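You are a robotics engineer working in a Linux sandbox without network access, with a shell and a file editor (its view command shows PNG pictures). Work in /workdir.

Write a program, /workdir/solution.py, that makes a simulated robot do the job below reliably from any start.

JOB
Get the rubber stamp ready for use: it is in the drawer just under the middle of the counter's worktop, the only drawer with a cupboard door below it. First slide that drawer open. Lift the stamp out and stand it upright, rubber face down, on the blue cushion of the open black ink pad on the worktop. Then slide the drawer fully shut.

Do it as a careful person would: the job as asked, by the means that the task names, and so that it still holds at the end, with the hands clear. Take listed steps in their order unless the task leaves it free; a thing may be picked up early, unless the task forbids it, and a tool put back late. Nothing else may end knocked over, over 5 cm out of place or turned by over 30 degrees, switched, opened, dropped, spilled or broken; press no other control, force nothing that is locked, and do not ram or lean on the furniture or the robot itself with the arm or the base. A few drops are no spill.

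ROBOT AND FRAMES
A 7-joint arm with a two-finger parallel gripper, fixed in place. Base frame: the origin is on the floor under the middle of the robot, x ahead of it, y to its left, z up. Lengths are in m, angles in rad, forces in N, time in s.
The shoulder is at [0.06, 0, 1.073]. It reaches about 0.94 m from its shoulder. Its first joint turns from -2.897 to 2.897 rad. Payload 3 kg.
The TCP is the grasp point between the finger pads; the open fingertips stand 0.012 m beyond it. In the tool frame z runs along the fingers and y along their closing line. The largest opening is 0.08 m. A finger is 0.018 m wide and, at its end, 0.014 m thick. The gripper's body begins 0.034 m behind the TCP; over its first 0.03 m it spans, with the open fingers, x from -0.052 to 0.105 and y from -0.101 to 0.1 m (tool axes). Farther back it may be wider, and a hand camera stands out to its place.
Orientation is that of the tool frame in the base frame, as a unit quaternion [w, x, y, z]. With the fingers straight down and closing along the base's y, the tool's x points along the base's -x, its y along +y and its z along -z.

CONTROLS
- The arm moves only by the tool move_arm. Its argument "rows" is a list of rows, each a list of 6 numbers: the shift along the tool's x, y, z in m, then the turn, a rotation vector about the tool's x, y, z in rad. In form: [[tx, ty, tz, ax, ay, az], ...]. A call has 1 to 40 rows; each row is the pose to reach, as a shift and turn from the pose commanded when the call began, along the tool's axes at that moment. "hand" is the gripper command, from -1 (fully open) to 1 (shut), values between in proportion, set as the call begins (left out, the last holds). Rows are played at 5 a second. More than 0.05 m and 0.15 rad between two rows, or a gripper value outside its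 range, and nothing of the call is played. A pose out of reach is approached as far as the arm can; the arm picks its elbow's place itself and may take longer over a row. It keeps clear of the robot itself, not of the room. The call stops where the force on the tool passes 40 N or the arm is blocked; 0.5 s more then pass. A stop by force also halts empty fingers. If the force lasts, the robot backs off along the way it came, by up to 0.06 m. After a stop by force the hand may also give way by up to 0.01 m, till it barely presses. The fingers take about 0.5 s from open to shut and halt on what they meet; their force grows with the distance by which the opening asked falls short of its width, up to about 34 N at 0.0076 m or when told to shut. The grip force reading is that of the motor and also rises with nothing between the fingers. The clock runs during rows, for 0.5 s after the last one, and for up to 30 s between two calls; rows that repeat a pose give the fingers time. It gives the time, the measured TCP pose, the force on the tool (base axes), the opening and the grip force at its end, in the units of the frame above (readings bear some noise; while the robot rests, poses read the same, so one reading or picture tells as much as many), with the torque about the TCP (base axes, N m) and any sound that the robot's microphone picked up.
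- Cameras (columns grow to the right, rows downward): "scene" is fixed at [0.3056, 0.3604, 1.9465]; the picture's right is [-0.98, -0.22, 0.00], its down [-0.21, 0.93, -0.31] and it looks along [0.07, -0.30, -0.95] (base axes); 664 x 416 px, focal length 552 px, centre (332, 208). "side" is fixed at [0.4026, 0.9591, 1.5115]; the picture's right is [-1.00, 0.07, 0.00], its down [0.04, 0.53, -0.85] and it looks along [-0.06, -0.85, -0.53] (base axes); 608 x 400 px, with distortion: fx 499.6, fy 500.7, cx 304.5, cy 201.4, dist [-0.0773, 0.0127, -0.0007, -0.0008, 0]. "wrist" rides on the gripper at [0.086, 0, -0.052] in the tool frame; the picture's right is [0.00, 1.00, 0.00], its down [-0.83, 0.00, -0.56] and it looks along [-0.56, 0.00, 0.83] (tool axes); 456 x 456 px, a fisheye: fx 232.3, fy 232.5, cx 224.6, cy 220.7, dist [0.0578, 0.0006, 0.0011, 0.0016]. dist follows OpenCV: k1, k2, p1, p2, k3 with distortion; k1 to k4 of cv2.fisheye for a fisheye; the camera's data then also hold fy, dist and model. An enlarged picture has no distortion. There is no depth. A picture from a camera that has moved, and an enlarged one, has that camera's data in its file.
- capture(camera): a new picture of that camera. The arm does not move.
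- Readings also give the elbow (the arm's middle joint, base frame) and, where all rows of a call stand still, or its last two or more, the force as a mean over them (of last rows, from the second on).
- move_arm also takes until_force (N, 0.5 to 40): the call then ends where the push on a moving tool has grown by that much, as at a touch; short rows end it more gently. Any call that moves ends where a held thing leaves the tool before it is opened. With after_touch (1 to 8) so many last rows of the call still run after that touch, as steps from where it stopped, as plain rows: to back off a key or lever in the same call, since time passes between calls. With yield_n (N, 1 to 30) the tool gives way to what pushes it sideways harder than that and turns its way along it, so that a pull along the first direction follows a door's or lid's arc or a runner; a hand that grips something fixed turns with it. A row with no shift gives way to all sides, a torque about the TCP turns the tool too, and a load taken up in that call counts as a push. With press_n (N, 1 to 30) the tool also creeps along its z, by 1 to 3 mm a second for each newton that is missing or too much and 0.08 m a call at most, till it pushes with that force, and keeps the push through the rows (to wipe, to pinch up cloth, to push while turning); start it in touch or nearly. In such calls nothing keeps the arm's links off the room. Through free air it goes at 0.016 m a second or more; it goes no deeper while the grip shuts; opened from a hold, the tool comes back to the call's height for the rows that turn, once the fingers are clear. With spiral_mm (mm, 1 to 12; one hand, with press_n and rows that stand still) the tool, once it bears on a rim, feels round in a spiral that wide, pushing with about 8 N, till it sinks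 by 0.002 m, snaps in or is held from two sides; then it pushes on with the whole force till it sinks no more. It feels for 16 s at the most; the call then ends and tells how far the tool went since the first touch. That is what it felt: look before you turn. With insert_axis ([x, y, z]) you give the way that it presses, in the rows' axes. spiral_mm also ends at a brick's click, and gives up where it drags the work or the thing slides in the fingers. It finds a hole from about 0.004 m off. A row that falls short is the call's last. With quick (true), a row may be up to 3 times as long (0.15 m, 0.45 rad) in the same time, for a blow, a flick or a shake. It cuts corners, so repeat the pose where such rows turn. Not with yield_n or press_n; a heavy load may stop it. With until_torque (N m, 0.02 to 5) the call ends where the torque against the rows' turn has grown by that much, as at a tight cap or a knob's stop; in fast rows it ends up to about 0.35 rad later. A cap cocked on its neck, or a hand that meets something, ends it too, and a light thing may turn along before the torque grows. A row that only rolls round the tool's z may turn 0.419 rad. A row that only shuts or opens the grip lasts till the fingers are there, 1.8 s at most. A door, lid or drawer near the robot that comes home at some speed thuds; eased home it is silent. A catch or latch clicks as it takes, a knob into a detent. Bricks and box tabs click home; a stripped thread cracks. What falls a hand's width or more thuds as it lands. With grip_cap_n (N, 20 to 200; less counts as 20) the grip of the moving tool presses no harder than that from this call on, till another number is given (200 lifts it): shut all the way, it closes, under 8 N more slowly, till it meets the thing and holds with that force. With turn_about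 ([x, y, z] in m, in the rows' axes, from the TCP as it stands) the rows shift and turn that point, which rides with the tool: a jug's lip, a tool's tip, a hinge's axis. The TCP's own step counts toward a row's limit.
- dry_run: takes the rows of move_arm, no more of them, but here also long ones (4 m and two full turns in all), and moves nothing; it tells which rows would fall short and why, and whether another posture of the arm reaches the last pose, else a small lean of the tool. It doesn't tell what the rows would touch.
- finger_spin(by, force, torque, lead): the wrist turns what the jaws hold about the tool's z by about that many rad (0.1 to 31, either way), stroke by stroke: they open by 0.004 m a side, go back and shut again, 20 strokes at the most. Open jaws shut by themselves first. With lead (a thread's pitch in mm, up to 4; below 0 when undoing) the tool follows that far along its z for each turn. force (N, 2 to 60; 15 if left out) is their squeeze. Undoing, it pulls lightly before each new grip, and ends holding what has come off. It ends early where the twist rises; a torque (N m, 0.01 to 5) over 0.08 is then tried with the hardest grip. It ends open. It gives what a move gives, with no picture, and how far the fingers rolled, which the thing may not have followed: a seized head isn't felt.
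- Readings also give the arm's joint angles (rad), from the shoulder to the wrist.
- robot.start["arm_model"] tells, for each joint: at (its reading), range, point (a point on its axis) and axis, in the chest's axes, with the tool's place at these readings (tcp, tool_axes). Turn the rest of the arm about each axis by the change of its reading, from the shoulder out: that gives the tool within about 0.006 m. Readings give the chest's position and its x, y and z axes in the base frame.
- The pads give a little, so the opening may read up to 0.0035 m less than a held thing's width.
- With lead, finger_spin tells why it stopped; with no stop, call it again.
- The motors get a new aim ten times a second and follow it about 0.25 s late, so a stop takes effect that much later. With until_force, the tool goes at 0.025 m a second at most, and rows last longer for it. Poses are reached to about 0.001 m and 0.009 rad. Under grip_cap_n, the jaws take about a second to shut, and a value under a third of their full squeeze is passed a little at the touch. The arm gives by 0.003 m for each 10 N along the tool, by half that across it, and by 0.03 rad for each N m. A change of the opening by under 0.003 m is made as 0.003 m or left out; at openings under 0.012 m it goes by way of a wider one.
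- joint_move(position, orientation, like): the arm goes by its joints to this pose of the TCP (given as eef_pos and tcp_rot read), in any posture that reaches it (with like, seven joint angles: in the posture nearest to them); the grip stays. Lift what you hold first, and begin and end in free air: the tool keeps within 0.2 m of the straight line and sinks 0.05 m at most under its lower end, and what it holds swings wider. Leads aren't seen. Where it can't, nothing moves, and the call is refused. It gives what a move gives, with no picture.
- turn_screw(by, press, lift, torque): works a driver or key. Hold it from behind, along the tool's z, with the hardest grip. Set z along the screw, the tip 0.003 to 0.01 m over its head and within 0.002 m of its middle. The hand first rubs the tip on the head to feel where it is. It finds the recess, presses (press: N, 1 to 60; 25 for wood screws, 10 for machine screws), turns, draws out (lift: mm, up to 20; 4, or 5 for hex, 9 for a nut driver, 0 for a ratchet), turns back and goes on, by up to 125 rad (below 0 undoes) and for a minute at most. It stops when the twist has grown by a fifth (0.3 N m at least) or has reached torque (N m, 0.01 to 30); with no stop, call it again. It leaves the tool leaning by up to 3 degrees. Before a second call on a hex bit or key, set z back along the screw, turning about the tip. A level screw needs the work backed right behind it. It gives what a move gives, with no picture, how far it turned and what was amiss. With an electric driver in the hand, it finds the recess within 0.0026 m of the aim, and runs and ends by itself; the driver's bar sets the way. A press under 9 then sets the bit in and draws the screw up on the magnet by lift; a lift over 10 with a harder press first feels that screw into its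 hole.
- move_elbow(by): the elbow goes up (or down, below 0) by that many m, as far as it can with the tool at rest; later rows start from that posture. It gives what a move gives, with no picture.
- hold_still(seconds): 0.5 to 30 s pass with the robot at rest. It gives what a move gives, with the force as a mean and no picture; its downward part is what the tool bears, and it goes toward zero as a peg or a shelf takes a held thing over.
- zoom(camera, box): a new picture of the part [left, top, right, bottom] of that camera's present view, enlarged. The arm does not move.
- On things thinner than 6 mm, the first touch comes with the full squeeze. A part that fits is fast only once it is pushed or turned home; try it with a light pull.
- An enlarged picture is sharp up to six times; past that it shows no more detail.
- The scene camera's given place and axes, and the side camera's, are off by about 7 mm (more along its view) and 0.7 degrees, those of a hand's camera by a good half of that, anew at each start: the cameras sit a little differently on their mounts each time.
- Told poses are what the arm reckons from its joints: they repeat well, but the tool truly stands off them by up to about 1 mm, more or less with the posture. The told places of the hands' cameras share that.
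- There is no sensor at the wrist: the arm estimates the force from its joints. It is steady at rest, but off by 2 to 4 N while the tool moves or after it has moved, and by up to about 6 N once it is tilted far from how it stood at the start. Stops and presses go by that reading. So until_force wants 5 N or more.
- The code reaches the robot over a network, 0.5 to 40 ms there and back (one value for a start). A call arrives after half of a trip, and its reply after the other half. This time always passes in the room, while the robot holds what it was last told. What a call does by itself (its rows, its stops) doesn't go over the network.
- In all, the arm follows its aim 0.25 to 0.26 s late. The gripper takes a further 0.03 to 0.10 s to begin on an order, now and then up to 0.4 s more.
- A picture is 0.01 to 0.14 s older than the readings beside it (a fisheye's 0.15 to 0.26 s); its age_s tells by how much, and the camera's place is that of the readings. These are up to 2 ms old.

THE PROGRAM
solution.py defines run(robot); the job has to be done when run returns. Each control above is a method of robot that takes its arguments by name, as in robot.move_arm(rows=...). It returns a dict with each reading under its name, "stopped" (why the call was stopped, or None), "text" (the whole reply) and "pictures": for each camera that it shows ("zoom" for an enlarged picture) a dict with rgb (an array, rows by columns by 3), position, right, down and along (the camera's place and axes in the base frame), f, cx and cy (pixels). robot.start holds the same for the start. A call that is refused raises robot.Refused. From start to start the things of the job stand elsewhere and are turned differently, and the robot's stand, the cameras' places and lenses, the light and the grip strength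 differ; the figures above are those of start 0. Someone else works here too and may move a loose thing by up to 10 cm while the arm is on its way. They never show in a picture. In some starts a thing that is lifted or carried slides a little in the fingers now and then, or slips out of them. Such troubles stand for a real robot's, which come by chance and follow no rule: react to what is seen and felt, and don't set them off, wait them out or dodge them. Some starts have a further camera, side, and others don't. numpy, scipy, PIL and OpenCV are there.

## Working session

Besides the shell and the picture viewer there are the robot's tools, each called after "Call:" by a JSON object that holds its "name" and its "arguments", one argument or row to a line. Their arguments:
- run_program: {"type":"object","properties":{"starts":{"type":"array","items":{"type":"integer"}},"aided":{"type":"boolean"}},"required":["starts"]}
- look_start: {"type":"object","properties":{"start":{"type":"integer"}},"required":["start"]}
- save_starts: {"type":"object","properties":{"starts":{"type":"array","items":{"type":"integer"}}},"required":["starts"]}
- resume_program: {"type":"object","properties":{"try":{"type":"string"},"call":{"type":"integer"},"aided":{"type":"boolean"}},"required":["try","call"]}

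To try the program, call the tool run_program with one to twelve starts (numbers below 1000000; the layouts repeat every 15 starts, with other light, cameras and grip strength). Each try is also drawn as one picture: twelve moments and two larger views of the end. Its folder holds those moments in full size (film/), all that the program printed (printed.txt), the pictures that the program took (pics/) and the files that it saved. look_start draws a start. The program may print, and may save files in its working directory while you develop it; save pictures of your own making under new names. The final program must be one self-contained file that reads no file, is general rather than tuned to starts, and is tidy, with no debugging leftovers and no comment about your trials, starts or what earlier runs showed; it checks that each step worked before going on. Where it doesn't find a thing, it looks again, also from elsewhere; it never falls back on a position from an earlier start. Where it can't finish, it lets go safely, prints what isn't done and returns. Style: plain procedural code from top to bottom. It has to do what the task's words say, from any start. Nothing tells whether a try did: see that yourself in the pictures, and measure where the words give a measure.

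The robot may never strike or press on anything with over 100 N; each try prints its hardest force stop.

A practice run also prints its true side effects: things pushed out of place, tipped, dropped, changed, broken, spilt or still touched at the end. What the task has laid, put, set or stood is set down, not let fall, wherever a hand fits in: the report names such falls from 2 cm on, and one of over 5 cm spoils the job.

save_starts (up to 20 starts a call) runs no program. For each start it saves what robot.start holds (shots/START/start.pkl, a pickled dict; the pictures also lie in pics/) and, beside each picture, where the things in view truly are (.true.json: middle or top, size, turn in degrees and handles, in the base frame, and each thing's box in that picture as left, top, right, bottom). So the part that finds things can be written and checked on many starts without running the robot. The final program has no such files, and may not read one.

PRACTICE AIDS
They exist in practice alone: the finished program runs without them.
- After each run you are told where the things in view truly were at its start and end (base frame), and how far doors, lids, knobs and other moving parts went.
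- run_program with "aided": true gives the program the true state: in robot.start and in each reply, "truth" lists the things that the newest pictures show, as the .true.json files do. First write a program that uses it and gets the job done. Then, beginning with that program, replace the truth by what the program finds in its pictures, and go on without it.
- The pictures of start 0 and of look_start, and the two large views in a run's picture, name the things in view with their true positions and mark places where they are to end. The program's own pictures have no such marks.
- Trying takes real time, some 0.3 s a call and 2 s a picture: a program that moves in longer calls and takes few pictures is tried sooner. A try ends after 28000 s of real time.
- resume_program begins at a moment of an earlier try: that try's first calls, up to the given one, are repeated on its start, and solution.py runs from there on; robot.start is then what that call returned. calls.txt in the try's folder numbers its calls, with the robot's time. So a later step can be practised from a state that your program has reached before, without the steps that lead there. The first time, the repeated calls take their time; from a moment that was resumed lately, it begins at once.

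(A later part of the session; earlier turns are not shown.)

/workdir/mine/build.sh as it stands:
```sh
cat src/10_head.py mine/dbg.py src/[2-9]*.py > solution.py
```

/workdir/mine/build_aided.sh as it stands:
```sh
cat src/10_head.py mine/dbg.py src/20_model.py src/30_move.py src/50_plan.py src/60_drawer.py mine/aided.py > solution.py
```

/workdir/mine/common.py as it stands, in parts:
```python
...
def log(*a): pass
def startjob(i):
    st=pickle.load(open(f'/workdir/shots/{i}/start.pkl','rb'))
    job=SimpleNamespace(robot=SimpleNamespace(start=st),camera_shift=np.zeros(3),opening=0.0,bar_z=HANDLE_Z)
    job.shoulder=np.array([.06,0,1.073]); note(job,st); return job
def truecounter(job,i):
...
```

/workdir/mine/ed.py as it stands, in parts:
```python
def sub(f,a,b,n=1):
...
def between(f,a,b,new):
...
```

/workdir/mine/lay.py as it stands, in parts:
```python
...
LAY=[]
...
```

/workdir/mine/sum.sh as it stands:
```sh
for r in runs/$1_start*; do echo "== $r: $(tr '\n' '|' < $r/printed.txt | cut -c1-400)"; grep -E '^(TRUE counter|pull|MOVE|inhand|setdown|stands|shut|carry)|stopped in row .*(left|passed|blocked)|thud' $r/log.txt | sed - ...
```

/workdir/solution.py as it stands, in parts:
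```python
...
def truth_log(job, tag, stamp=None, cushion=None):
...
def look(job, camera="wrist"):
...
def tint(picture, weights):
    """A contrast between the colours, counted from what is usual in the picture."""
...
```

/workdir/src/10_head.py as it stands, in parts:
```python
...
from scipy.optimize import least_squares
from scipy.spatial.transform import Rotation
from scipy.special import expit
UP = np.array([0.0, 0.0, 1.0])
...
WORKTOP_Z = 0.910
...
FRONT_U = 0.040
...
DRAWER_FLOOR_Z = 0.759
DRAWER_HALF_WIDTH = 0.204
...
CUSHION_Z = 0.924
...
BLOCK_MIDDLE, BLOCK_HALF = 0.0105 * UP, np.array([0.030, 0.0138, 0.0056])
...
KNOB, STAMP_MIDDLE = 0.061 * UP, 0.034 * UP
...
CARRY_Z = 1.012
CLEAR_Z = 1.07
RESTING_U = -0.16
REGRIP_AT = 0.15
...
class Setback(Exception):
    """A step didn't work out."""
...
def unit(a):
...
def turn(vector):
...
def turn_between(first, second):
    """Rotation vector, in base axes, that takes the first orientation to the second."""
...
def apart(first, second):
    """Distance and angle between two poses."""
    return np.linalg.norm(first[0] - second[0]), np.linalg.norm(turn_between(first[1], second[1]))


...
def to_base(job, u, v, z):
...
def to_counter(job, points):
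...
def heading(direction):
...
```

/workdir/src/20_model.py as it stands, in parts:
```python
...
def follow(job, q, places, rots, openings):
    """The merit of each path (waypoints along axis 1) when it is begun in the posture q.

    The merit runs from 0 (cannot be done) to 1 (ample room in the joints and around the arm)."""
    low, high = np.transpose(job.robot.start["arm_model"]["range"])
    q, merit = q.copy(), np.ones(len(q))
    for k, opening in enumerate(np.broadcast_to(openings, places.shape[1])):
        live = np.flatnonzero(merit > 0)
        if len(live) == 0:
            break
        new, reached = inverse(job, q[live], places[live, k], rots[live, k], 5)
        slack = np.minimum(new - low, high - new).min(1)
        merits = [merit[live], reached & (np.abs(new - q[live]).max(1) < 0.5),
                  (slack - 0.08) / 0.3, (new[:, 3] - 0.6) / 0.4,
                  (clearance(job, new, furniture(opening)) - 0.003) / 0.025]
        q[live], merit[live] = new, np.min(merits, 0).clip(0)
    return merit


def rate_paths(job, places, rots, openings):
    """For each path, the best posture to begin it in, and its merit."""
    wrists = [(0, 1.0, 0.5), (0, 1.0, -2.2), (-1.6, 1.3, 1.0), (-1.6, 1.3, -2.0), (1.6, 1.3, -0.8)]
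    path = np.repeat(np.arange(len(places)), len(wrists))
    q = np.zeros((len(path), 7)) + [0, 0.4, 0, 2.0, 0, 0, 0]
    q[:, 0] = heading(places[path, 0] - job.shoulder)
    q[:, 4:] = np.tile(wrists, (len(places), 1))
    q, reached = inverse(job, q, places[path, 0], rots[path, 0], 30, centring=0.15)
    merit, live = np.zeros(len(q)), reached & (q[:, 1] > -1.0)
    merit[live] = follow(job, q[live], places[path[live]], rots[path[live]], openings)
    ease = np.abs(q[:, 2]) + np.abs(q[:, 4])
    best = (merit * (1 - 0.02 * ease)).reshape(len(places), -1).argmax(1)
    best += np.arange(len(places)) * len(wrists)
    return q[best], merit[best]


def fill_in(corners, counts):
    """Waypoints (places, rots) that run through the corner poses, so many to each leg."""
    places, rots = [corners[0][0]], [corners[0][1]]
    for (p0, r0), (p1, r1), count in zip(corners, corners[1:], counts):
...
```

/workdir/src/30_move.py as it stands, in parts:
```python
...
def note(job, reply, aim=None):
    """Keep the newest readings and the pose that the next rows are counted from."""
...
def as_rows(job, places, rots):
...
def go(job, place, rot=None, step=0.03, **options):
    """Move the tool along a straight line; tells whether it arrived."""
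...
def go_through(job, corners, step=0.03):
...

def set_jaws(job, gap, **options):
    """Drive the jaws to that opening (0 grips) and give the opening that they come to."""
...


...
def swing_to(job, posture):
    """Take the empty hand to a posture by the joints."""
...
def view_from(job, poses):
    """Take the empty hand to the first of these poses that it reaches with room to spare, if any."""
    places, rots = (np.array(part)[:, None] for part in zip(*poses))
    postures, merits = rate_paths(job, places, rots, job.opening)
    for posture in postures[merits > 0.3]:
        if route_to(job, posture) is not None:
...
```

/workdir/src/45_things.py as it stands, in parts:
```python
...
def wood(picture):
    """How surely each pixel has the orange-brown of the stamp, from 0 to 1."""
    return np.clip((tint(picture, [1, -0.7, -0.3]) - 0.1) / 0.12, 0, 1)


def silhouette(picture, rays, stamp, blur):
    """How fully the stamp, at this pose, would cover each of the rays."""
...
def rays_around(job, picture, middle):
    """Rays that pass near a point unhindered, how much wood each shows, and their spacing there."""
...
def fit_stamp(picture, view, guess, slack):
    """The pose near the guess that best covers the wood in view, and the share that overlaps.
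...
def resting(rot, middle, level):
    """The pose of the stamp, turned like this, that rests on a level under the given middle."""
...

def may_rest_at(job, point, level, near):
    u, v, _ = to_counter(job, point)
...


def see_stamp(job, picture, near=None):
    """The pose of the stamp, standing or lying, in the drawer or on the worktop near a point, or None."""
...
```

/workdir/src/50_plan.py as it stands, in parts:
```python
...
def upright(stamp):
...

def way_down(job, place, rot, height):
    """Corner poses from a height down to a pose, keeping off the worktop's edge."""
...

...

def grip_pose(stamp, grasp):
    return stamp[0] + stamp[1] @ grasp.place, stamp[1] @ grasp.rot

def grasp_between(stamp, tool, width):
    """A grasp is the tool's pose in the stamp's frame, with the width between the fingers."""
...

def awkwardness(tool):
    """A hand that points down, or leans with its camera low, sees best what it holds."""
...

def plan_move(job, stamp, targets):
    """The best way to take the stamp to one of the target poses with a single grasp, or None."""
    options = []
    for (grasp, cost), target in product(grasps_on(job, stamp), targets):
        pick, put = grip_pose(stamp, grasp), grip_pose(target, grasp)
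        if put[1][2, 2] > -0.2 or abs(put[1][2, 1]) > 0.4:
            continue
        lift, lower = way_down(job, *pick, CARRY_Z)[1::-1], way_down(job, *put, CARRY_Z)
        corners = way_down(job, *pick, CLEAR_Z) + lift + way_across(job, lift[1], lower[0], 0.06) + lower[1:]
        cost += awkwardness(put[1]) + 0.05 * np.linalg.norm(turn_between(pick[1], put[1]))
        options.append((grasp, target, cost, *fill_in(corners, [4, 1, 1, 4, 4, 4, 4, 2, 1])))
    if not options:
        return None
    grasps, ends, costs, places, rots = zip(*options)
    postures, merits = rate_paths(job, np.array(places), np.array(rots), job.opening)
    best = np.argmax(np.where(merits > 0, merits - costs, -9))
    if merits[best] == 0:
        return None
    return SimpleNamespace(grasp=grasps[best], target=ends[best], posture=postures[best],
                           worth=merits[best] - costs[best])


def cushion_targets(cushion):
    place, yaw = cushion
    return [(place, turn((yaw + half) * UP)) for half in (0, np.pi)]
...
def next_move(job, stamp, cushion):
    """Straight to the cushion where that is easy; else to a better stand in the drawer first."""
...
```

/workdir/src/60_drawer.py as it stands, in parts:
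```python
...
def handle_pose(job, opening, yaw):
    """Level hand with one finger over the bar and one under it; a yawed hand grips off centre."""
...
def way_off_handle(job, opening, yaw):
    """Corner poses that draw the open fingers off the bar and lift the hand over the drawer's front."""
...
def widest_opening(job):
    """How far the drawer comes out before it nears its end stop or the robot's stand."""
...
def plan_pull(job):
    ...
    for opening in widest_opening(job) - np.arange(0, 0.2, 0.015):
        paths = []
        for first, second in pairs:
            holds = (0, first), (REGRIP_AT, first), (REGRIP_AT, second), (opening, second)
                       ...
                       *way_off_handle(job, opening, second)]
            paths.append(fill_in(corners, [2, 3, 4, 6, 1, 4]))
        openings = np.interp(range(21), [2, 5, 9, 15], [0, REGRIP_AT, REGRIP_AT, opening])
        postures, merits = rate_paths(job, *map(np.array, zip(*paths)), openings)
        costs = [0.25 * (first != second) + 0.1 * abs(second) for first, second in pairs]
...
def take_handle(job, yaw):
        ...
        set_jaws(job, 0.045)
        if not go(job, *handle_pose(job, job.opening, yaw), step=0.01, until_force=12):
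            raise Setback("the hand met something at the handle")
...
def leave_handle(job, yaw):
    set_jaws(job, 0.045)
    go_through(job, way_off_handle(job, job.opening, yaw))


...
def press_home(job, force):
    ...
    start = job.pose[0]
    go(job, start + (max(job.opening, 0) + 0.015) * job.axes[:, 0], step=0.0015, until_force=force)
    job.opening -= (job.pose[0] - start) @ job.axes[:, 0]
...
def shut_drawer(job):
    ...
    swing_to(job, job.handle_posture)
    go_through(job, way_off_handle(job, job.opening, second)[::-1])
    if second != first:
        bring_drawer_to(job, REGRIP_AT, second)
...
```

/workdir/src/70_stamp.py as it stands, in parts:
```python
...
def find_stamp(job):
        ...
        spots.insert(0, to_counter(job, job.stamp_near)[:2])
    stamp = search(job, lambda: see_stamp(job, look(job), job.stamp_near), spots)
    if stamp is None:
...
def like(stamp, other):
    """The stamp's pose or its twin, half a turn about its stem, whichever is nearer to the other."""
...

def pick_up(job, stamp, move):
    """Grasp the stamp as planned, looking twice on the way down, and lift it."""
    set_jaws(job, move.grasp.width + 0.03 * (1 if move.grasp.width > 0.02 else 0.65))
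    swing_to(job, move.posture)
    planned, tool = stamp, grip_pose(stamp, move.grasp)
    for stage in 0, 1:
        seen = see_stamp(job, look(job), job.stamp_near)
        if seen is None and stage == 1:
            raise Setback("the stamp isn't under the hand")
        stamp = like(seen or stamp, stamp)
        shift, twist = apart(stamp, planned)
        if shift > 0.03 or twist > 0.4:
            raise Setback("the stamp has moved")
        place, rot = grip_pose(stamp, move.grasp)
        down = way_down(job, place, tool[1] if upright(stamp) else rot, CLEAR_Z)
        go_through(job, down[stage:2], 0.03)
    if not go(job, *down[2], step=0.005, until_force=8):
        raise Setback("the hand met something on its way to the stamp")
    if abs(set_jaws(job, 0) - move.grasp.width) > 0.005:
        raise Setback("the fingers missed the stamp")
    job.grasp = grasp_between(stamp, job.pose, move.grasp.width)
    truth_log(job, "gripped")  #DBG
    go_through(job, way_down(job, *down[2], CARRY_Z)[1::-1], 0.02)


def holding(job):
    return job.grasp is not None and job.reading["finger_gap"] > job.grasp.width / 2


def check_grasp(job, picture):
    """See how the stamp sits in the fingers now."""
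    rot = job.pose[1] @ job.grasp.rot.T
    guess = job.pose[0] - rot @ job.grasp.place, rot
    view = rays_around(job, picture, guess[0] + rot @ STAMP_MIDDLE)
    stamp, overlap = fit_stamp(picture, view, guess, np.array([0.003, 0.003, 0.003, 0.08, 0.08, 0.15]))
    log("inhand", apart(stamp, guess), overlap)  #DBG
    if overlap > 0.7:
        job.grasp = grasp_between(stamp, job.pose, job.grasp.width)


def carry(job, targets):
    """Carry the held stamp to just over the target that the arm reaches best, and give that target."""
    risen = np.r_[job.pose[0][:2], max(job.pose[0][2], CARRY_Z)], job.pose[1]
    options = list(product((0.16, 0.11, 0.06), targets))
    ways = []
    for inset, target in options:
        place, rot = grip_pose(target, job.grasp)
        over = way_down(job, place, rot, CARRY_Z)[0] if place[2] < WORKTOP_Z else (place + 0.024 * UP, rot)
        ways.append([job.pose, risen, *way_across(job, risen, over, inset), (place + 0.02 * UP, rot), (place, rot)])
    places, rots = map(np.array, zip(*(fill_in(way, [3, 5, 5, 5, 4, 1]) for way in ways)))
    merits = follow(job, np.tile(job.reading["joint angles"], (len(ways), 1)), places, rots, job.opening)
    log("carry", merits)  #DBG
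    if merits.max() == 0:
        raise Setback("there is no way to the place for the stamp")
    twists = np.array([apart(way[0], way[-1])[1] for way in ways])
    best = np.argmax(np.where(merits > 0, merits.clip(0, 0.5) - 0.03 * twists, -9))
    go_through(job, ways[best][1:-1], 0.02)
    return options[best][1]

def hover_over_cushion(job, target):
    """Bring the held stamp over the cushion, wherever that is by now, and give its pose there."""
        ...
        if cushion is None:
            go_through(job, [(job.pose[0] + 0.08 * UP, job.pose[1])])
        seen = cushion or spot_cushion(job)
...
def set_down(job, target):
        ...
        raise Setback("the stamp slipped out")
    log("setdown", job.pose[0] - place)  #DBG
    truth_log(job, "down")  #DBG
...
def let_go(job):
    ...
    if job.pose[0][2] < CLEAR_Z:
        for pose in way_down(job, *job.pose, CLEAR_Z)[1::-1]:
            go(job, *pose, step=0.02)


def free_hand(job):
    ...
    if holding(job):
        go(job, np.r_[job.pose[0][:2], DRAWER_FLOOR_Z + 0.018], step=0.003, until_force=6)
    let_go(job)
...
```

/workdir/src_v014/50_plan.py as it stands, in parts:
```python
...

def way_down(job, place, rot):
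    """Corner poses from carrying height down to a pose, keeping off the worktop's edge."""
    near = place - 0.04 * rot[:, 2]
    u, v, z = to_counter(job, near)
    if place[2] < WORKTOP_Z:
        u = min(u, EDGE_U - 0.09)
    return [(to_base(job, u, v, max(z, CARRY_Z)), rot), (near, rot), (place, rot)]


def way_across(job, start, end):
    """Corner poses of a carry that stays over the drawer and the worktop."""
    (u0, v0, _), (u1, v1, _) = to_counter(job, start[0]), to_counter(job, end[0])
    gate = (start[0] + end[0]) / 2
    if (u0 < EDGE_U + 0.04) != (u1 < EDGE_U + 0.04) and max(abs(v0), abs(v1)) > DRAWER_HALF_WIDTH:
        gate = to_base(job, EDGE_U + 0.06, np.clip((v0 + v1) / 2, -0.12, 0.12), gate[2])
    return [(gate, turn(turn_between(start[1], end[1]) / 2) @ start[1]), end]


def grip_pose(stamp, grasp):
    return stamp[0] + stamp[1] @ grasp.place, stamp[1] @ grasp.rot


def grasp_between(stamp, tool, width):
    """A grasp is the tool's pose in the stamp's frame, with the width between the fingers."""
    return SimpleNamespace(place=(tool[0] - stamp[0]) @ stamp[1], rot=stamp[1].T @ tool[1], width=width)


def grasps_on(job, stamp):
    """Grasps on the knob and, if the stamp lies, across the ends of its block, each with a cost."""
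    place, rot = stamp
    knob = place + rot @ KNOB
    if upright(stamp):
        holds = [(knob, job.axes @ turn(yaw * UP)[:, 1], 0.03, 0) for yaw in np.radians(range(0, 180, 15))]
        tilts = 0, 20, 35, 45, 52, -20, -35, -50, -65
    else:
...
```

View /tmp/o.png

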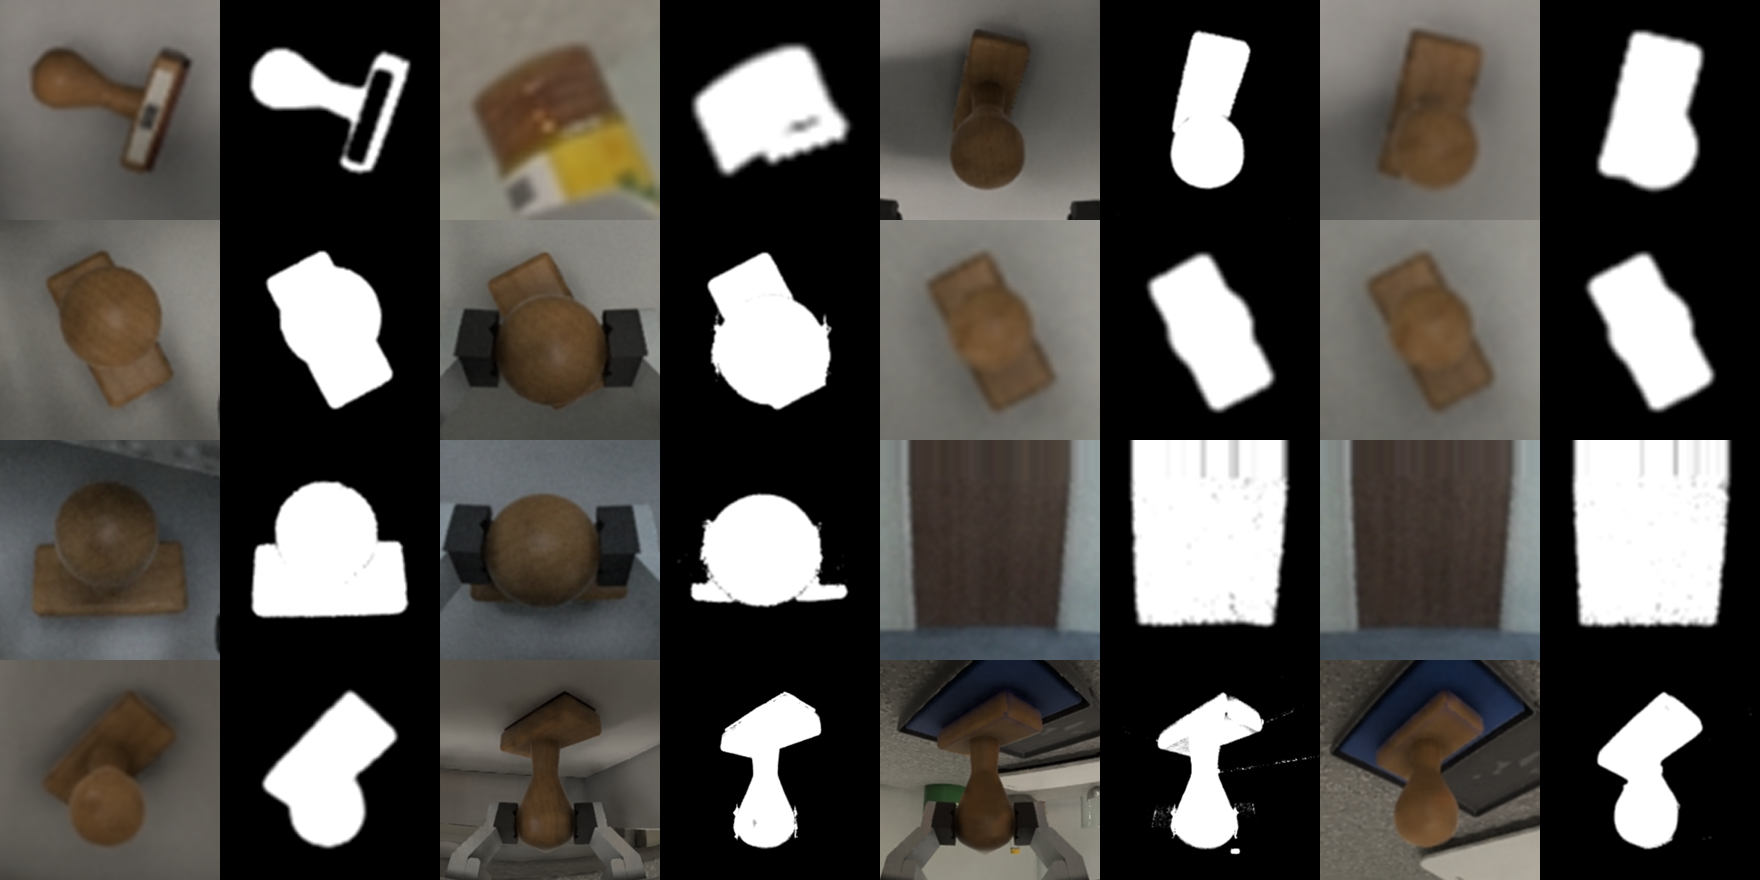

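```bash
cd /workdir && python - <<'EOF'
import sys; sys.path.insert(0,'mine')
from ed import *
sub('10_head.py','import Rotation','import Rotation, Slerp')
sub('10_head.py','RESTING_U = -0.16','MIDDLE_U = -0.16')
for f in ('50_plan.py',): sub(f,'RESTING_U','MIDDLE_U',0)
sub('10_head.py','''    return np.linalg.norm(first[0] - second[0]), np.linalg.norm(turn_between(first[1], second[1]))
''','''    return np.linalg.norm(first[0] - second[0], axis=-1), np.linalg.norm(turn_between(first[1], second[1]), axis=-1)


def stack(poses):
    """Arrays of the places and of the orientations in a list of poses."""
    return tuple(map(np.array, zip(*poses)))


def fill_in(corners, count=None, step=0.03):
    """Poses evenly spread along the way through corner poses: so many, or else a step apart at the most."""
    places, rots = stack(corners)
    shifts, twists = apart((places[:-1], rots[:-1]), (places[1:], rots[1:]))
    marks = np.r_[0, np.cumsum(np.maximum(shifts / step, twists / 0.1) + 1e-6)]
    at = np.linspace(0, marks[-1], (count or int(marks[-1]) + 1) + 1)[1:]
    places = np.column_stack([np.interp(at, marks, axis) for axis in places.T])
    return list(zip(places, Slerp(marks, Rotation.from_matrix(rots))(at).as_matrix()))
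''')
f='20_model.py'
between(f,'def fill_in',None,'')
sub(f,'''def rate_paths(job, places, rots, openings):
    """For each path, the best posture to begin it in, and its merit."""
''','''def rate_ways(job, ways, openings):
    """For each of some lists of poses, the best posture to begin it in, and its merit."""
    places, rots = stack(map(stack, ways))
''')
sub(f,'The merit of each path (waypoints along axis 1)','The merit of each way (poses along axis 1)')
s=open('src/'+f).read(); i=s.index('def rate_ways'); open('src/'+f,'w').write(s[:i]+s[i:].replace('path','way'))
f='30_move.py'
between(f,'def go(','def set_jaws','''def go(job, *corners, step=0.03, **options):
    """Move the tool through corner poses without a halt; tells whether it arrived."""
    way = fill_in([job.pose, *corners], step=step)
    for i in range(0, len(way), 40):
        part = way[i:i + 40]
        reply = job.robot.move_arm(rows=as_rows(job, *stack(part)), **options)
        log("go", part[-1][0], options, reply)  #DBG
        if not note(job, reply, part[-1]):
            return False
    return True


def reach(job, *corners, step=0.03):
    if not go(job, *corners, step=step):
        raise Setback(job.reading["stopped"] or "the arm fell short of a pose")


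def shifted(pose, shift):
    return pose[0] + shift, pose[1]


''')
sub(f,'''    places, rots = (np.array(part)[:, None] for part in zip(*poses))
    postures, merits = rate_paths(job, places, rots, job.opening)
''','''    postures, merits = rate_ways(job, [[pose] for pose in poses], job.opening)
''')
sub(f,'''def shifted(pose, shift):
    return pose[0] + shift, pose[1]


''','')
sub('10_head.py','def stack(','''def shifted(pose, shift):
    return pose[0] + shift, pose[1]


def stack(''')
f='60_drawer.py'
sub(f,'        paths = []\n','        ways = []\n')
sub(f,'''            paths.append(fill_in(corners, [2, 3, 4, 6, 1, 4]))
''','''            legs = zip(corners, corners[1:], [2, 3, 4, 6, 1, 4])
            ways.append(corners[:1] + [pose for *leg, count in legs for pose in fill_in(leg, count)])
''')
sub(f,'rate_paths(job, *map(np.array, zip(*paths)), openings)','rate_ways(job, ways, openings)')
sub(f,'go(job, *handle_pose(job, job.opening, yaw), step','go(job, handle_pose(job, job.opening, yaw), step')
sub(f,'''    go_through(job, way_off_handle(job, job.opening, yaw))
''','''    for pose in way_off_handle(job, job.opening, yaw):
        reach(job, pose)
''')
sub(f,'''    go_through(job, way_off_handle(job, job.opening, second)[::-1])
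''','''    reach(job, *way_off_handle(job, job.opening, second)[::-1])
''')
sub(f,'go(job, start + (max(job.opening, 0) + 0.015) * job.axes[:, 0], step','go(job, shifted(job.pose, (max(job.opening, 0) + 0.015) * job.axes[:, 0]), step')
f='45_things.py'
sub(f,'''    """How surely each pixel has the orange-brown of the stamp, from 0 to 1."""
    return np.clip((tint(picture, [1, -0.7, -0.3]) - 0.1) / 0.12, 0, 1)
''','''    """How surely each pixel has the orange-brown of the stamp, or is enclosed by it like its label; 0 to 1."""
    sureness = np.clip((tint(picture, [1, -0.7, -0.3]) - 0.1) / 0.12, 0, 1)
    return np.maximum(sureness, ndimage.binary_erosion(ndimage.binary_fill_holes(sureness > 0.25)))
''')
between(f,'def see_stamp',None,'''def wholly_in_view(picture, view, stamp):
    """Whether the knob and both ends of the block lie among the unhindered rays."""
    parts = np.array([KNOB, BLOCK_MIDDLE + [0.027, 0, 0], BLOCK_MIDDLE - [0.027, 0, 0]])
    offsets = stamp[0] + parts @ stamp[1].T - picture["position"]
    return (np.linalg.norm(np.cross(view[0][:, None], offsets), axis=2).min(0) < 0.004).all()


def slack_on(level):
    """How uncertain a resting stamp's pose is: on the worktop it may rest on flat things."""
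    return np.array([0.02, 0.02, 0.0003, 0.005, 0.005, 1] if level < WORKTOP_Z else [0.02, 0.02, 0.002, 0.04, 0.04, 1])


def see_stamp(job, picture):
    """The pose of the stamp, standing or lying, in the drawer or near where it was let go; or None."""
    labels, _ = ndimage.label(cv2.dilate(np.uint8(wood(picture) > 0.5), np.ones((3, 3))))
    sizes = np.bincount(labels.ravel())
    postures = [np.eye(3), turn([np.pi / 2, 0, 0]), turn([0, np.radians(109), 0])]
    eye, found, best = picture["position"], None, 0.65
    for label, level in product(np.argsort(-sizes[1:])[:12] + 1, (DRAWER_FLOOR_Z, WORKTOP_Z, CUSHION_Z)):
        ray = unit(picture["rays"][labels == label].mean(0))
        steepness = max(-ray[2], 0.05)
        distance = (eye[2] - level - 0.025) / steepness
        middle, area = eye + distance * ray, sizes[label] * (distance / picture["f"]) ** 2
        if not (may_rest_at(job, middle, level) and 0.0008 < area < 0.008 and distance / steepness < 0.75):
            continue
        view = rays_around(job, picture, middle)
        for posture in postures:
            height = (resting(posture, middle, level)[0] + posture @ STAMP_MIDDLE)[2]
            guesses = [resting(turn(yaw * UP) @ posture, eye + ray * (eye[2] - height) / steepness, level)
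                       for yaw in np.radians(range(0, 360, 15))]
            guess = min(guesses, key=lambda g: np.abs(silhouette(picture, view[0], g, 0.002) - view[1]).sum())
            pose, overlap = fit_stamp(picture, view, guess, slack_on(level))
            log("  fit", label, level, pose[0] + pose[1] @ KNOB, pose[1][:, 2], overlap)  #DBG
            if overlap > best:
                found, best = pose if wholly_in_view(picture, view, pose) else None, overlap
    log("stamp", found and found[0] + found[1] @ KNOB, found and found[1][:, 2], found and np.degrees(heading(found[1][:, 0])), float(best))  #DBG
    return found


def see_again(job, picture, stamp, slack):
    """The pose of the stamp if the picture shows it about where it was taken to be, else None."""
    view = rays_around(job, picture, stamp[0] + stamp[1] @ STAMP_MIDDLE)
    pose, overlap = fit_stamp(picture, view, stamp, slack)
    log("again", 1000 * (pose[0] + pose[1] @ KNOB - stamp[0] - stamp[1] @ KNOB), float(apart(pose, stamp)[1]), overlap)  #DBG
    return pose if overlap > 0.7 else None


''')
between(f,'def may_rest_at','def wholly','''def may_rest_at(job, point, level):
    u, v, _ = to_counter(job, point)
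    if level < WORKTOP_Z:
        return FRONT_U + 0.027 < u + job.opening < 0.5 and abs(v) < DRAWER_HALF_WIDTH
    return job.stamp_near is not None and u > 0 and np.linalg.norm((point - job.stamp_near)[:2]) < 0.3


''')
f='50_plan.py'
between(f,'def way_down','def grip_pose','''def way_down(job, place, rot):
    """Corner poses for the empty hand from a clear height down to a pose, keeping off the worktop's edge."""
    near = place - 0.04 * rot[:, 2]
    u, v, z = to_counter(job, near)
    if place[2] < WORKTOP_Z:
        u = min(u, -0.09)
    return [(to_base(job, u, v, max(z, CLEAR_Z)), rot), (near, rot), (place, rot)]


def way_across(job, start, end, care, inset):
    """Corner poses of a carry that stays over the drawer, or by an inset inside the worktop's edge.

    With care, from 0 to 1, it keeps to the drawer's middle, and low where it doesn't leave the drawer."""
    ends = to_counter(job, np.array([start[0], end[0]]))
    in_drawer = ends[:, 0] < 0.03 * (ends[:, 2] < WORKTOP_Z)
    height = CARRY_Z - 0.15 * care * in_drawer.all()
    halves = []
    for (u, v, z), inside, other_v in zip(ends, in_drawer, ends[::-1, 1]):
        if inside:
            u, v = min(u + care * (MIDDLE_U - u), -0.09), v * (1 - care)
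        half = [(u, v, z), (u, v, max(z, height))]
        if inside and not in_drawer.all():
            side = np.clip(other_v, -DRAWER_HALF_WIDTH, DRAWER_HALF_WIDTH)
            half += [(0.02, side * (0.6 - 0.4 * care), height), (inset, side, height)]
        elif not inside and abs(other_v - v) > 0.1:
            half += [(max(u, inset), v, height)]
        halves.append(half)
    places = job.origin + np.array(halves[0] + halves[1][::-1]) @ job.axes.T
    lengths = np.r_[0, 0, np.cumsum(np.linalg.norm(np.diff(places[1:-1], axis=0), axis=1) + 1e-6)]
    parts = np.r_[lengths / lengths[-1], 1]
    return [*zip(places, turn(np.outer(parts, turn_between(start[1], end[1]))) @ start[1]), end]


''')
between(f,'def plan_move','def cushion_targets','''def plan_move(job, stamp, targets):
    """The best way to take the stamp to one of the target poses with a single grasp, or None."""
    grasps = list(grasps_on(job, stamp))
    descents = [way_down(job, *grip_pose(stamp, grasp)) for grasp in grasps]
    descents = [[top, *fill_in([top, near], 4), pick] for top, near, pick in descents]
    options = []
    for i, target in product(np.flatnonzero(rate_ways(job, descents, job.opening)[1]), targets):
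        near, put = descents[i][-2], grip_pose(target, grasps[i])
        if put[1][2, 2] < -0.2 and abs(put[1][2, 1]) < 0.4:
            across = fill_in([near, *way_across(job, near, shifted(put, 0.022 * UP), 0, 0.06)], 18)
            cost = grasps[i].cost + awkwardness(put[1]) + 0.05 * apart(near, put)[1]
            options.append((grasps[i], target, cost, [*descents[i], near, *across, put]))
    if not options:
        return None
    grasps, ends, costs, ways = zip(*options)
    postures, merits = rate_ways(job, ways, job.opening)
    best = np.argmax(np.where(merits > 0, merits - costs, -9))
    if merits[best] == 0:
        return None
    return SimpleNamespace(grasp=grasps[best], target=ends[best], posture=postures[best],
                           worth=merits[best] - costs[best])


''')
between(f,'def grasp_between','def awkwardness','''def grasp_between(stamp, tool, width, cost=0.0):
    """A grasp is the tool's pose in the stamp's frame, with the width between the fingers."""
    return SimpleNamespace(place=(tool[0] - stamp[0]) @ stamp[1], rot=stamp[1].T @ tool[1], width=width, cost=cost)


def grasps_on(job, stamp):
    """Grasps on the knob and, if the stamp lies, on its neck and its block."""
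    place, rot = stamp
    knob = place + rot @ KNOB
    if upright(stamp):
        holds = [(knob, job.axes @ turn(yaw * UP)[:, 1], 0.03, 0) for yaw in np.radians(range(0, 180, 15))]
        tilts = 0, 20, 35, 45, 52, -20, -35, -50, -65
    else:
        across = unit(np.cross(rot[:, 2], UP))
        ends = [place + rot @ (BLOCK_MIDDLE + [x, 0, 0]) + 0.004 * UP for x in (-0.022, 0.022)]
        holds = [(knob, across, 0.03, 0), (place + rot @ STAMP_MIDDLE + 0.001 * UP, across, 0.015, 0.3)]
        holds += [(knob, turn(yaw * UP) @ across, 0.03, 0.4) for yaw in (-0.4, 0.4)]
        holds += [(end, rot[:, 2], 0.017, 0.2) for end in ends if end[2] > knob[2]]
        tilts = 0, 15, 25, 33, -20, -38, -45, -52
    for (point, closing, width, cost), side, tilt in product(holds, (1, -1), tilts):
        down = unit(closing * closing[2] - UP)
        tool = np.column_stack([np.cross(side * closing, down), side * closing, down]) @ turn([0, -np.radians(tilt), 0])
        yield grasp_between(stamp, (point + 0.002 * (UP - tool[:, 2]), tool), width, cost)


''')
f='70_stamp.py'
sub(f,'lambda: see_stamp(job, look(job), job.stamp_near)','lambda: see_stamp(job, look(job))')
between(f,'def pick_up','def holding','''def pick_up(job, stamp, move):
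    """Grasp the stamp as planned, looking twice on the way down, and lift it a little."""
    grasp, planned = move.grasp, stamp
    set_jaws(job, grasp.width + (0.03 if upright(stamp) else 0.02))
    swing_to(job, move.posture)
    stamp = like(see_stamp(job, look(job)) or planned, planned)
    for stage in "near", "around":
        shift, twist = apart(stamp, planned)
        if shift > 0.03 or twist > 0.4:
            raise Setback("the stamp has moved")
        place, rot = grip_pose(stamp, grasp)
        top, near, pick = way_down(job, place, grip_pose(planned, grasp)[1] if upright(stamp) else rot)
        if stage == "near":
            reach(job, top, near)
            stamp = see_again(job, look(job), stamp, slack_on(place[2]))
            if stamp is None:
                raise Setback("the stamp isn't under the hand")
    reach(job, near)
    if not go(job, pick, step=0.005, until_force=8):
        raise Setback("the hand met something on its way to the stamp")
    if abs(set_jaws(job, 0) - grasp.width) > 0.006:
        raise Setback("the fingers missed the stamp")
    job.grasp = grasp_between(stamp, job.pose, grasp.width)
    truth_log(job, "gripped")  #DBG
    reach(job, near, step=0.015)


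''')
between(f,'def check_grasp','def hover_over','''def check_grasp(job, picture):
    """See how the stamp sits in the fingers now."""
    rot = job.pose[1] @ job.grasp.rot.T
    slack = np.array([0.003, 0.003, 0.003, 0.08, 0.08, 0.15])
    stamp = see_again(job, picture, (job.pose[0] - rot @ job.grasp.place, rot), slack)
    if stamp:
        job.grasp = grasp_between(stamp, job.pose, job.grasp.width)


def carry(job, targets):
    """Carry the held stamp to just over the target that the arm reaches best, and give that target."""
    options, ways = [], []
    for target, care, inset in product(targets, (1, 0.5, 0), (0.16, 0.11, 0.06)):
        put = grip_pose(target, job.grasp)
        corners = way_across(job, job.pose, shifted(put, 0.022 * UP), care, inset)
        options.append((target, corners, 0.3 * care + 2 * inset - 0.03 * apart(job.pose, put)[1]))
        ways.append(stack([*fill_in([job.pose, *corners], 30), put]))
    merits = follow(job, np.tile(job.reading["joint angles"], (len(ways), 1)), *stack(ways), job.opening)
    best = np.argmax(np.where(merits > 0, merits.clip(0, 0.5) + [worth for _, _, worth in options], -9))
    log("carry", best % 9, merits[best - best % 9:][:9])  #DBG
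    if merits[best] == 0:
        raise Setback("there is no way to the place for the stamp")
    target, corners, _ = options[best]
    reach(job, *corners, step=0.02)
    return target


''')
sub(f,'go_through(job, [(job.pose[0] + 0.08 * UP, job.pose[1])])','reach(job, shifted(job.pose, 0.08 * UP))')
sub(f,'''    place, rot = grip_pose(target, job.grasp)
    go_through(job, [(place + 0.012 * UP, rot)], 0.005)
    go(job, place - 0.008 * UP, step=0.001, until_force=6)
''','''    put = grip_pose(target, job.grasp)
    reach(job, shifted(put, 0.012 * UP), step=0.005)
    go(job, shifted(put, -0.008 * UP), step=0.001, until_force=6)
''')
sub(f,'job.pose[0] - place)  #DBG','job.pose[0] - put[0])  #DBG')
sub(f,'''        for pose in way_down(job, *job.pose, CLEAR_Z)[1::-1]:
            go(job, *pose, step=0.02)
''','''        for pose in way_down(job, *job.pose)[1::-1]:
            go(job, pose, step=0.02)
''')
sub(f,'go(job, np.r_[job.pose[0][:2], DRAWER_FLOOR_Z + 0.018], step','go(job, shifted(job.pose, (DRAWER_FLOOR_Z + 0.018 - job.pose[0][2]) * UP), step')
EOF
grep -n "go_through\|rate_paths" src/*.py; sh mine/build.sh; python -m pyflakes solution.py 2>&1 | head
sed -i 's/bar_z=HANDLE_Z/grasp=None,stamp_near=None/' mine/common.py
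cat > mine/t_cover.py <<'EOF'
exec(open('mine/common.py').read())
from multiprocessing import Pool
def one(a):
    lay,u,v,yaw,level=a
    job=startjob(lay); truecounter(job,lay); job.opening=widest_opening(job)
    L=LAY[lay]; cushion=(L['pad'],np.radians(L['yaw']))
    rot=job.axes@turn(yaw*UP)@(turn([np.pi/2,0,0]) if yaw<7 else np.eye(3))
    stamp=resting(rot,to_base(job,u,v,0),level); t=time.time()
    try:
        m=next_move(job,stamp,cushion); r='%s w%.0f c%.1f %.2f'%('cushion' if m.target[0][2]>WORKTOP_Z else 'stand' if upright(m.target) else 'lie',1000*m.grasp.width,m.grasp.cost,m.worth)
    except Setback as e: r='FAIL'
    return '%d u%.2f v%.2f yaw%.0f: %s %.0fs'%(lay,u,v,np.degrees(yaw),r,time.time()-t)
if __name__=='__main__':
    rng=np.random.default_rng(int(sys.argv[2])); A=[]
    for k in range(int(sys.argv[3])):
        if sys.argv[1]=='drawer': A.append((rng.integers(15),rng.uniform(-.25,0),rng.uniform(-.16,.16),rng.uniform(0,6.28),DRAWER_FLOOR_Z))
        else: A.append((rng.integers(15),rng.uniform(.04,.28),rng.uniform(-.5,-.1),rng.uniform(0,6.28),WORKTOP_Z))
    A.sort(key=lambda a:a[1])
    with Pool(2) as p:
        for i,r in enumerate(p.imap(one,A)): print('%-52s'%r,end='\n' if i%2 else '| ',flush=True)
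EOF
OMP_NUM_THREADS=1 timeout 560 python mine/t_cover.py drawer 0 60
```

```text
python3.13: No module named pyflakes
10 u-0.25 v0.11 yaw12: stand w30 c0.0 0.26 6s       | 10 u-0.25 v0.12 yaw353: stand w30 c0.0 0.26 5s      
13 u-0.25 v0.08 yaw184: lie w30 c0.0 0.99 41s       | 12 u-0.24 v-0.05 yaw54: stand w30 c0.0 0.25 6s      
2 u-0.23 v-0.00 yaw268: lie w30 c0.0 0.99 39s       | 8 u-0.23 v0.15 yaw206: lie w30 c0.4 0.05 39s        
6 u-0.22 v0.07 yaw334: stand w30 c0.0 -0.08 4s      | 10 u-0.22 v0.07 yaw189: lie w30 c0.0 0.99 45s       
11 u-0.21 v0.12 yaw195: lie w17 c0.2 -0.01 23s      | 10 u-0.20 v0.01 yaw188: stand w30 c0.0 0.17 6s      
3 u-0.19 v-0.12 yaw104: lie w17 c0.2 0.60 34s       | 8 u-0.19 v0.04 yaw30: stand w30 c0.0 0.26 6s        
12 u-0.18 v-0.15 yaw6: lie w30 c0.0 0.49 31s        | 0 u-0.18 v-0.03 yaw294: lie w30 c0.0 0.95 37s       
9 u-0.18 v0.06 yaw72: lie w30 c0.0 0.95 38s         | 10 u-0.18 v-0.02 yaw10: stand w30 c0.0 0.11 5s      
6 u-0.17 v-0.07 yaw311: lie w30 c0.0 0.83 35s       | 13 u-0.17 v-0.10 yaw317: lie w17 c0.2 0.80 36s      
0 u-0.17 v-0.10 yaw242: stand w30 c0.0 0.17 5s      | 10 u-0.17 v-0.03 yaw320: lie w30 c0.0 0.99 41s      
9 u-0.16 v-0.02 yaw348: stand w30 c0.0 0.12 6s      | 4 u-0.16 v0.02 yaw116: lie w30 c0.0 0.95 41s        
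12 u-0.16 v-0.13 yaw235: stand w30 c0.0 -0.07 3s    | 1 u-0.15 v0.16 yaw353: stand w30 c0.0 0.26 6s       
2 u-0.15 v0.13 yaw202: lie w15 c0.3 0.56 35s        | 6 u-0.15 v-0.10 yaw33: lie w17 c0.2 0.80 37s        
8 u-0.15 v0.13 yaw15: stand w30 c0.0 0.25 5s        | 8 u-0.15 v0.11 yaw4: stand w30 c0.0 0.26 5s         
6 u-0.14 v0.14 yaw15: stand w30 c0.0 -0.06 6s       | 5 u-0.13 v0.12 yaw336: stand w30 c0.0 0.21 6s       
6 u-0.13 v0.15 yaw279: FAIL 36s                     | 14 u-0.13 v0.01 yaw283: stand w30 c0.0 0.15 7s      
9 u-0.13 v-0.02 yaw223: stand w30 c0.0 0.17 6s      | 9 u-0.12 v-0.05 yaw358: lie w17 c0.2 0.80 39s       
14 u-0.11 v0.14 yaw294: lie w30 c0.4 -0.29 36s      | 1 u-0.11 v-0.08 yaw87: lie w30 c0.0 0.82 39s        
8 u-0.11 v0.03 yaw346: stand w30 c0.0 0.06 5s       | 13 u-0.10 v0.02 yaw291: stand w30 c0.0 0.23 4s      
1 u-0.10 v0.11 yaw52: lie w17 c0.2 0.67 33s         | 8 u-0.09 v0.15 yaw133: lie w17 c0.2 -0.06 33s       
5 u-0.09 v0.06 yaw140: lie w17 c0.2 0.73 32s        | 4 u-0.08 v0.15 yaw333: stand w30 c0.0 0.10 3s       
8 u-0.08 v0.07 yaw60: lie w17 c0.2 0.68 36s         | 0 u-0.08 v0.05 yaw221: stand w30 c0.0 -0.06 5s      
7 u-0.07 v0.14 yaw46: FAIL 31s                      | 8 u-0.07 v0.04 yaw10: lie w17 c0.2 0.80 36s         
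1 u-0.07 v0.07 yaw335: lie w30 c0.4 0.17 37s        | 12 u-0.06 v0.12 yaw89: FAIL 29s                     
```

```bash
cd /workdir; pkill -f t_cover; cat src/50_plan.py | sed -n '1,140p'
```

```text
# ---------------------------------------------------------------- planning the stamp's moves

def upright(stamp):
    return stamp[1][2, 2] > 0.95


def way_down(job, place, rot):
    """Corner poses for the empty hand from a clear height down to a pose, keeping off the worktop's edge."""
    near = place - 0.04 * rot[:, 2]
    u, v, z = to_counter(job, near)
    if place[2] < WORKTOP_Z:
        u = min(u, -0.09)
    return [(to_base(job, u, v, max(z, CLEAR_Z)), rot), (near, rot), (place, rot)]


def way_across(job, start, end, care, inset):
    """Corner poses of a carry that stays over the drawer, or by an inset inside the worktop's edge.

    With care, from 0 to 1, it keeps to the drawer's middle, and low where it doesn't leave the drawer."""
    ends = to_counter(job, np.array([start[0], end[0]]))
    in_drawer = ends[:, 0] < 0.03 * (ends[:, 2] < WORKTOP_Z)
    height = CARRY_Z - 0.15 * care * in_drawer.all()
    halves = []
    for (u, v, z), inside, other_v in zip(ends, in_drawer, ends[::-1, 1]):
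        if inside:
            u, v = min(u + care * (MIDDLE_U - u), -0.09), v * (1 - care)
        half = [(u, v, z), (u, v, max(z, height))]
        if inside and not in_drawer.all():
            side = np.clip(other_v, -DRAWER_HALF_WIDTH, DRAWER_HALF_WIDTH)
            half += [(0.02, side * (0.6 - 0.4 * care), height), (inset, side, height)]
        elif not inside and abs(other_v - v) > 0.1:
            half += [(max(u, inset), v, height)]
        halves.append(half)
    places = job.origin + np.array(halves[0] + halves[1][::-1]) @ job.axes.T
    lengths = np.r_[0, 0, np.cumsum(np.linalg.norm(np.diff(places[1:-1], axis=0), axis=1) + 1e-6)]
    parts = np.r_[lengths / lengths[-1], 1]
    return [*zip(places, turn(np.outer(parts, turn_between(start[1], end[1]))) @ start[1]), end]


def grip_pose(stamp, grasp):
    return stamp[0] + stamp[1] @ grasp.place, stamp[1] @ grasp.rot


def grasp_between(stamp, tool, width, cost=0.0):
    """A grasp is the tool's pose in the stamp's frame, with the width between the fingers."""
    return SimpleNamespace(place=(tool[0] - stamp[0]) @ stamp[1], rot=stamp[1].T @ tool[1], width=width, cost=cost)


def grasps_on(job, stamp):
    """Grasps on the knob and, if the stamp lies, on its neck and its block."""
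    place, rot = stamp
    knob = place + rot @ KNOB
    if upright(stamp):
        holds = [(knob, job.axes @ turn(yaw * UP)[:, 1], 0.03, 0) for yaw in np.radians(range(0, 180, 15))]
        tilts = 0, 20, 35, 45, 52, -20, -35, -50, -65
    else:
        across = unit(np.cross(rot[:, 2], UP))
        ends = [place + rot @ (BLOCK_MIDDLE + [x, 0, 0]) + 0.004 * UP for x in (-0.022, 0.022)]
        holds = [(knob, across, 0.03, 0), (place + rot @ STAMP_MIDDLE + 0.001 * UP, across, 0.015, 0.3)]
        holds += [(knob, turn(yaw * UP) @ across, 0.03, 0.4) for yaw in (-0.4, 0.4)]
        holds += [(end, rot[:, 2], 0.017, 0.2) for end in ends if end[2] > knob[2]]
        tilts = 0, 15, 25, 33, -20, -38, -45, -52
    for (point, closing, width, cost), side, tilt in product(holds, (1, -1), tilts):
        down = unit(closing * closing[2] - UP)
        tool = np.column_stack([np.cross(side * closing, down), side * closing, down]) @ turn([0, -np.radians(tilt), 0])
        yield grasp_between(stamp, (point + 0.002 * (UP - tool[:, 2]), tool), width, cost)


def awkwardness(tool):
    """A hand that points down, or leans with its camera low, sees best what it holds."""
    return 0.3 * np.arccos(-tool[2, 2].clip(-1, 1)) + 0.1 * (tool[2, 0] > 0.1)


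def plan_move(job, stamp, targets):
    """The best way to take the stamp to one of the target poses with a single grasp, or None."""
    grasps = list(grasps_on(job, stamp))
    descents = [way_down(job, *grip_pose(stamp, grasp)) for grasp in grasps]
    descents = [[top, *fill_in([top, near], 4), pick] for top, near, pick in descents]
    options = []
    for i, target in product(np.flatnonzero(rate_ways(job, descents, job.opening)[1]), targets):
        near, put = descents[i][-2], grip_pose(target, grasps[i])
        if put[1][2, 2] < -0.2 and abs(put[1][2, 1]) < 0.4:
            across = fill_in([near, *way_across(job, near, shifted(put, 0.022 * UP), 0, 0.06)], 18)
            cost = grasps[i].cost + awkwardness(put[1]) + 0.05 * apart(near, put)[1]
            options.append((grasps[i], target, cost, [*descents[i], near, *across, put]))
    if not options:
        return None
    grasps, ends, costs, ways = zip(*options)
    postures, merits = rate_ways(job, ways, job.opening)
    best = np.argmax(np.where(merits > 0, merits - costs, -9))
    if merits[best] == 0:
        return None
    return SimpleNamespace(grasp=grasps[best], target=ends[best], posture=postures[best],
                           worth=merits[best] - costs[best])


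def cushion_targets(cushion):
    place, yaw = cushion
    return [(place, turn((yaw + half) * UP)) for half in (0, np.pi)]


def drawer_targets(job, rot, step):
    """The stamp at rest in the open part of the drawer, turned from rot by steps of so many degrees."""
    middle = to_base(job, MIDDLE_U, 0, 0)
    return [resting(turn(yaw * UP) @ rot, middle, DRAWER_FLOOR_Z) for yaw in np.radians(range(0, 360, step))]


def next_move(job, stamp, cushion):
    """Straight to the cushion where that is easy; else to a better stand in the drawer first."""
    direct = plan_move(job, stamp, cushion_targets(cushion))
    at_rest = upright(stamp) and np.linalg.norm(stamp[0] - to_base(job, MIDDLE_U, 0, DRAWER_FLOOR_Z)) < 0.05
    if direct and (direct.worth > 0.4 or at_rest or stamp[0][2] > WORKTOP_Z - 0.01):
        return direct
    if at_rest:
        raise Setback("the cushion is out of reach")
    stands = drawer_targets(job, np.eye(3), 60 if upright(stamp) else 15)
    move = plan_move(job, stamp, stands) or direct
    if not upright(stamp) and (move is None or move.worth < -0.1):
        easy = [pose for pose in drawer_targets(job, stamp[1], 45)
                if (later := plan_move(job, pose, stands)) and later.worth > (move.worth + 0.1 if move else -9)]
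        move = plan_move(job, stamp, easy) or move
    if move is None:
        raise Setback("the stamp is out of reach")
    return move
```

```bash
cd /workdir && sh mine/build.sh && python -c "
import ast,builtins
src=open('solution.py').read(); t=ast.parse(src); ns={}; exec(src,ns)
import symtable
def walk(s):
    for c in s.get_children():
        for y in c.get_symbols():
            if y.is_global() and y.is_referenced() and y.get_name() not in ns and not hasattr(builtins,y.get_name()): print('undefined',c.get_name(),y.get_name())
        walk(c)
walk(symtable.symtable(src,'s','exec'))"; sed -i 's/|inhand|/|again|/' mine/sum.sh
```

```text
(no output)
```

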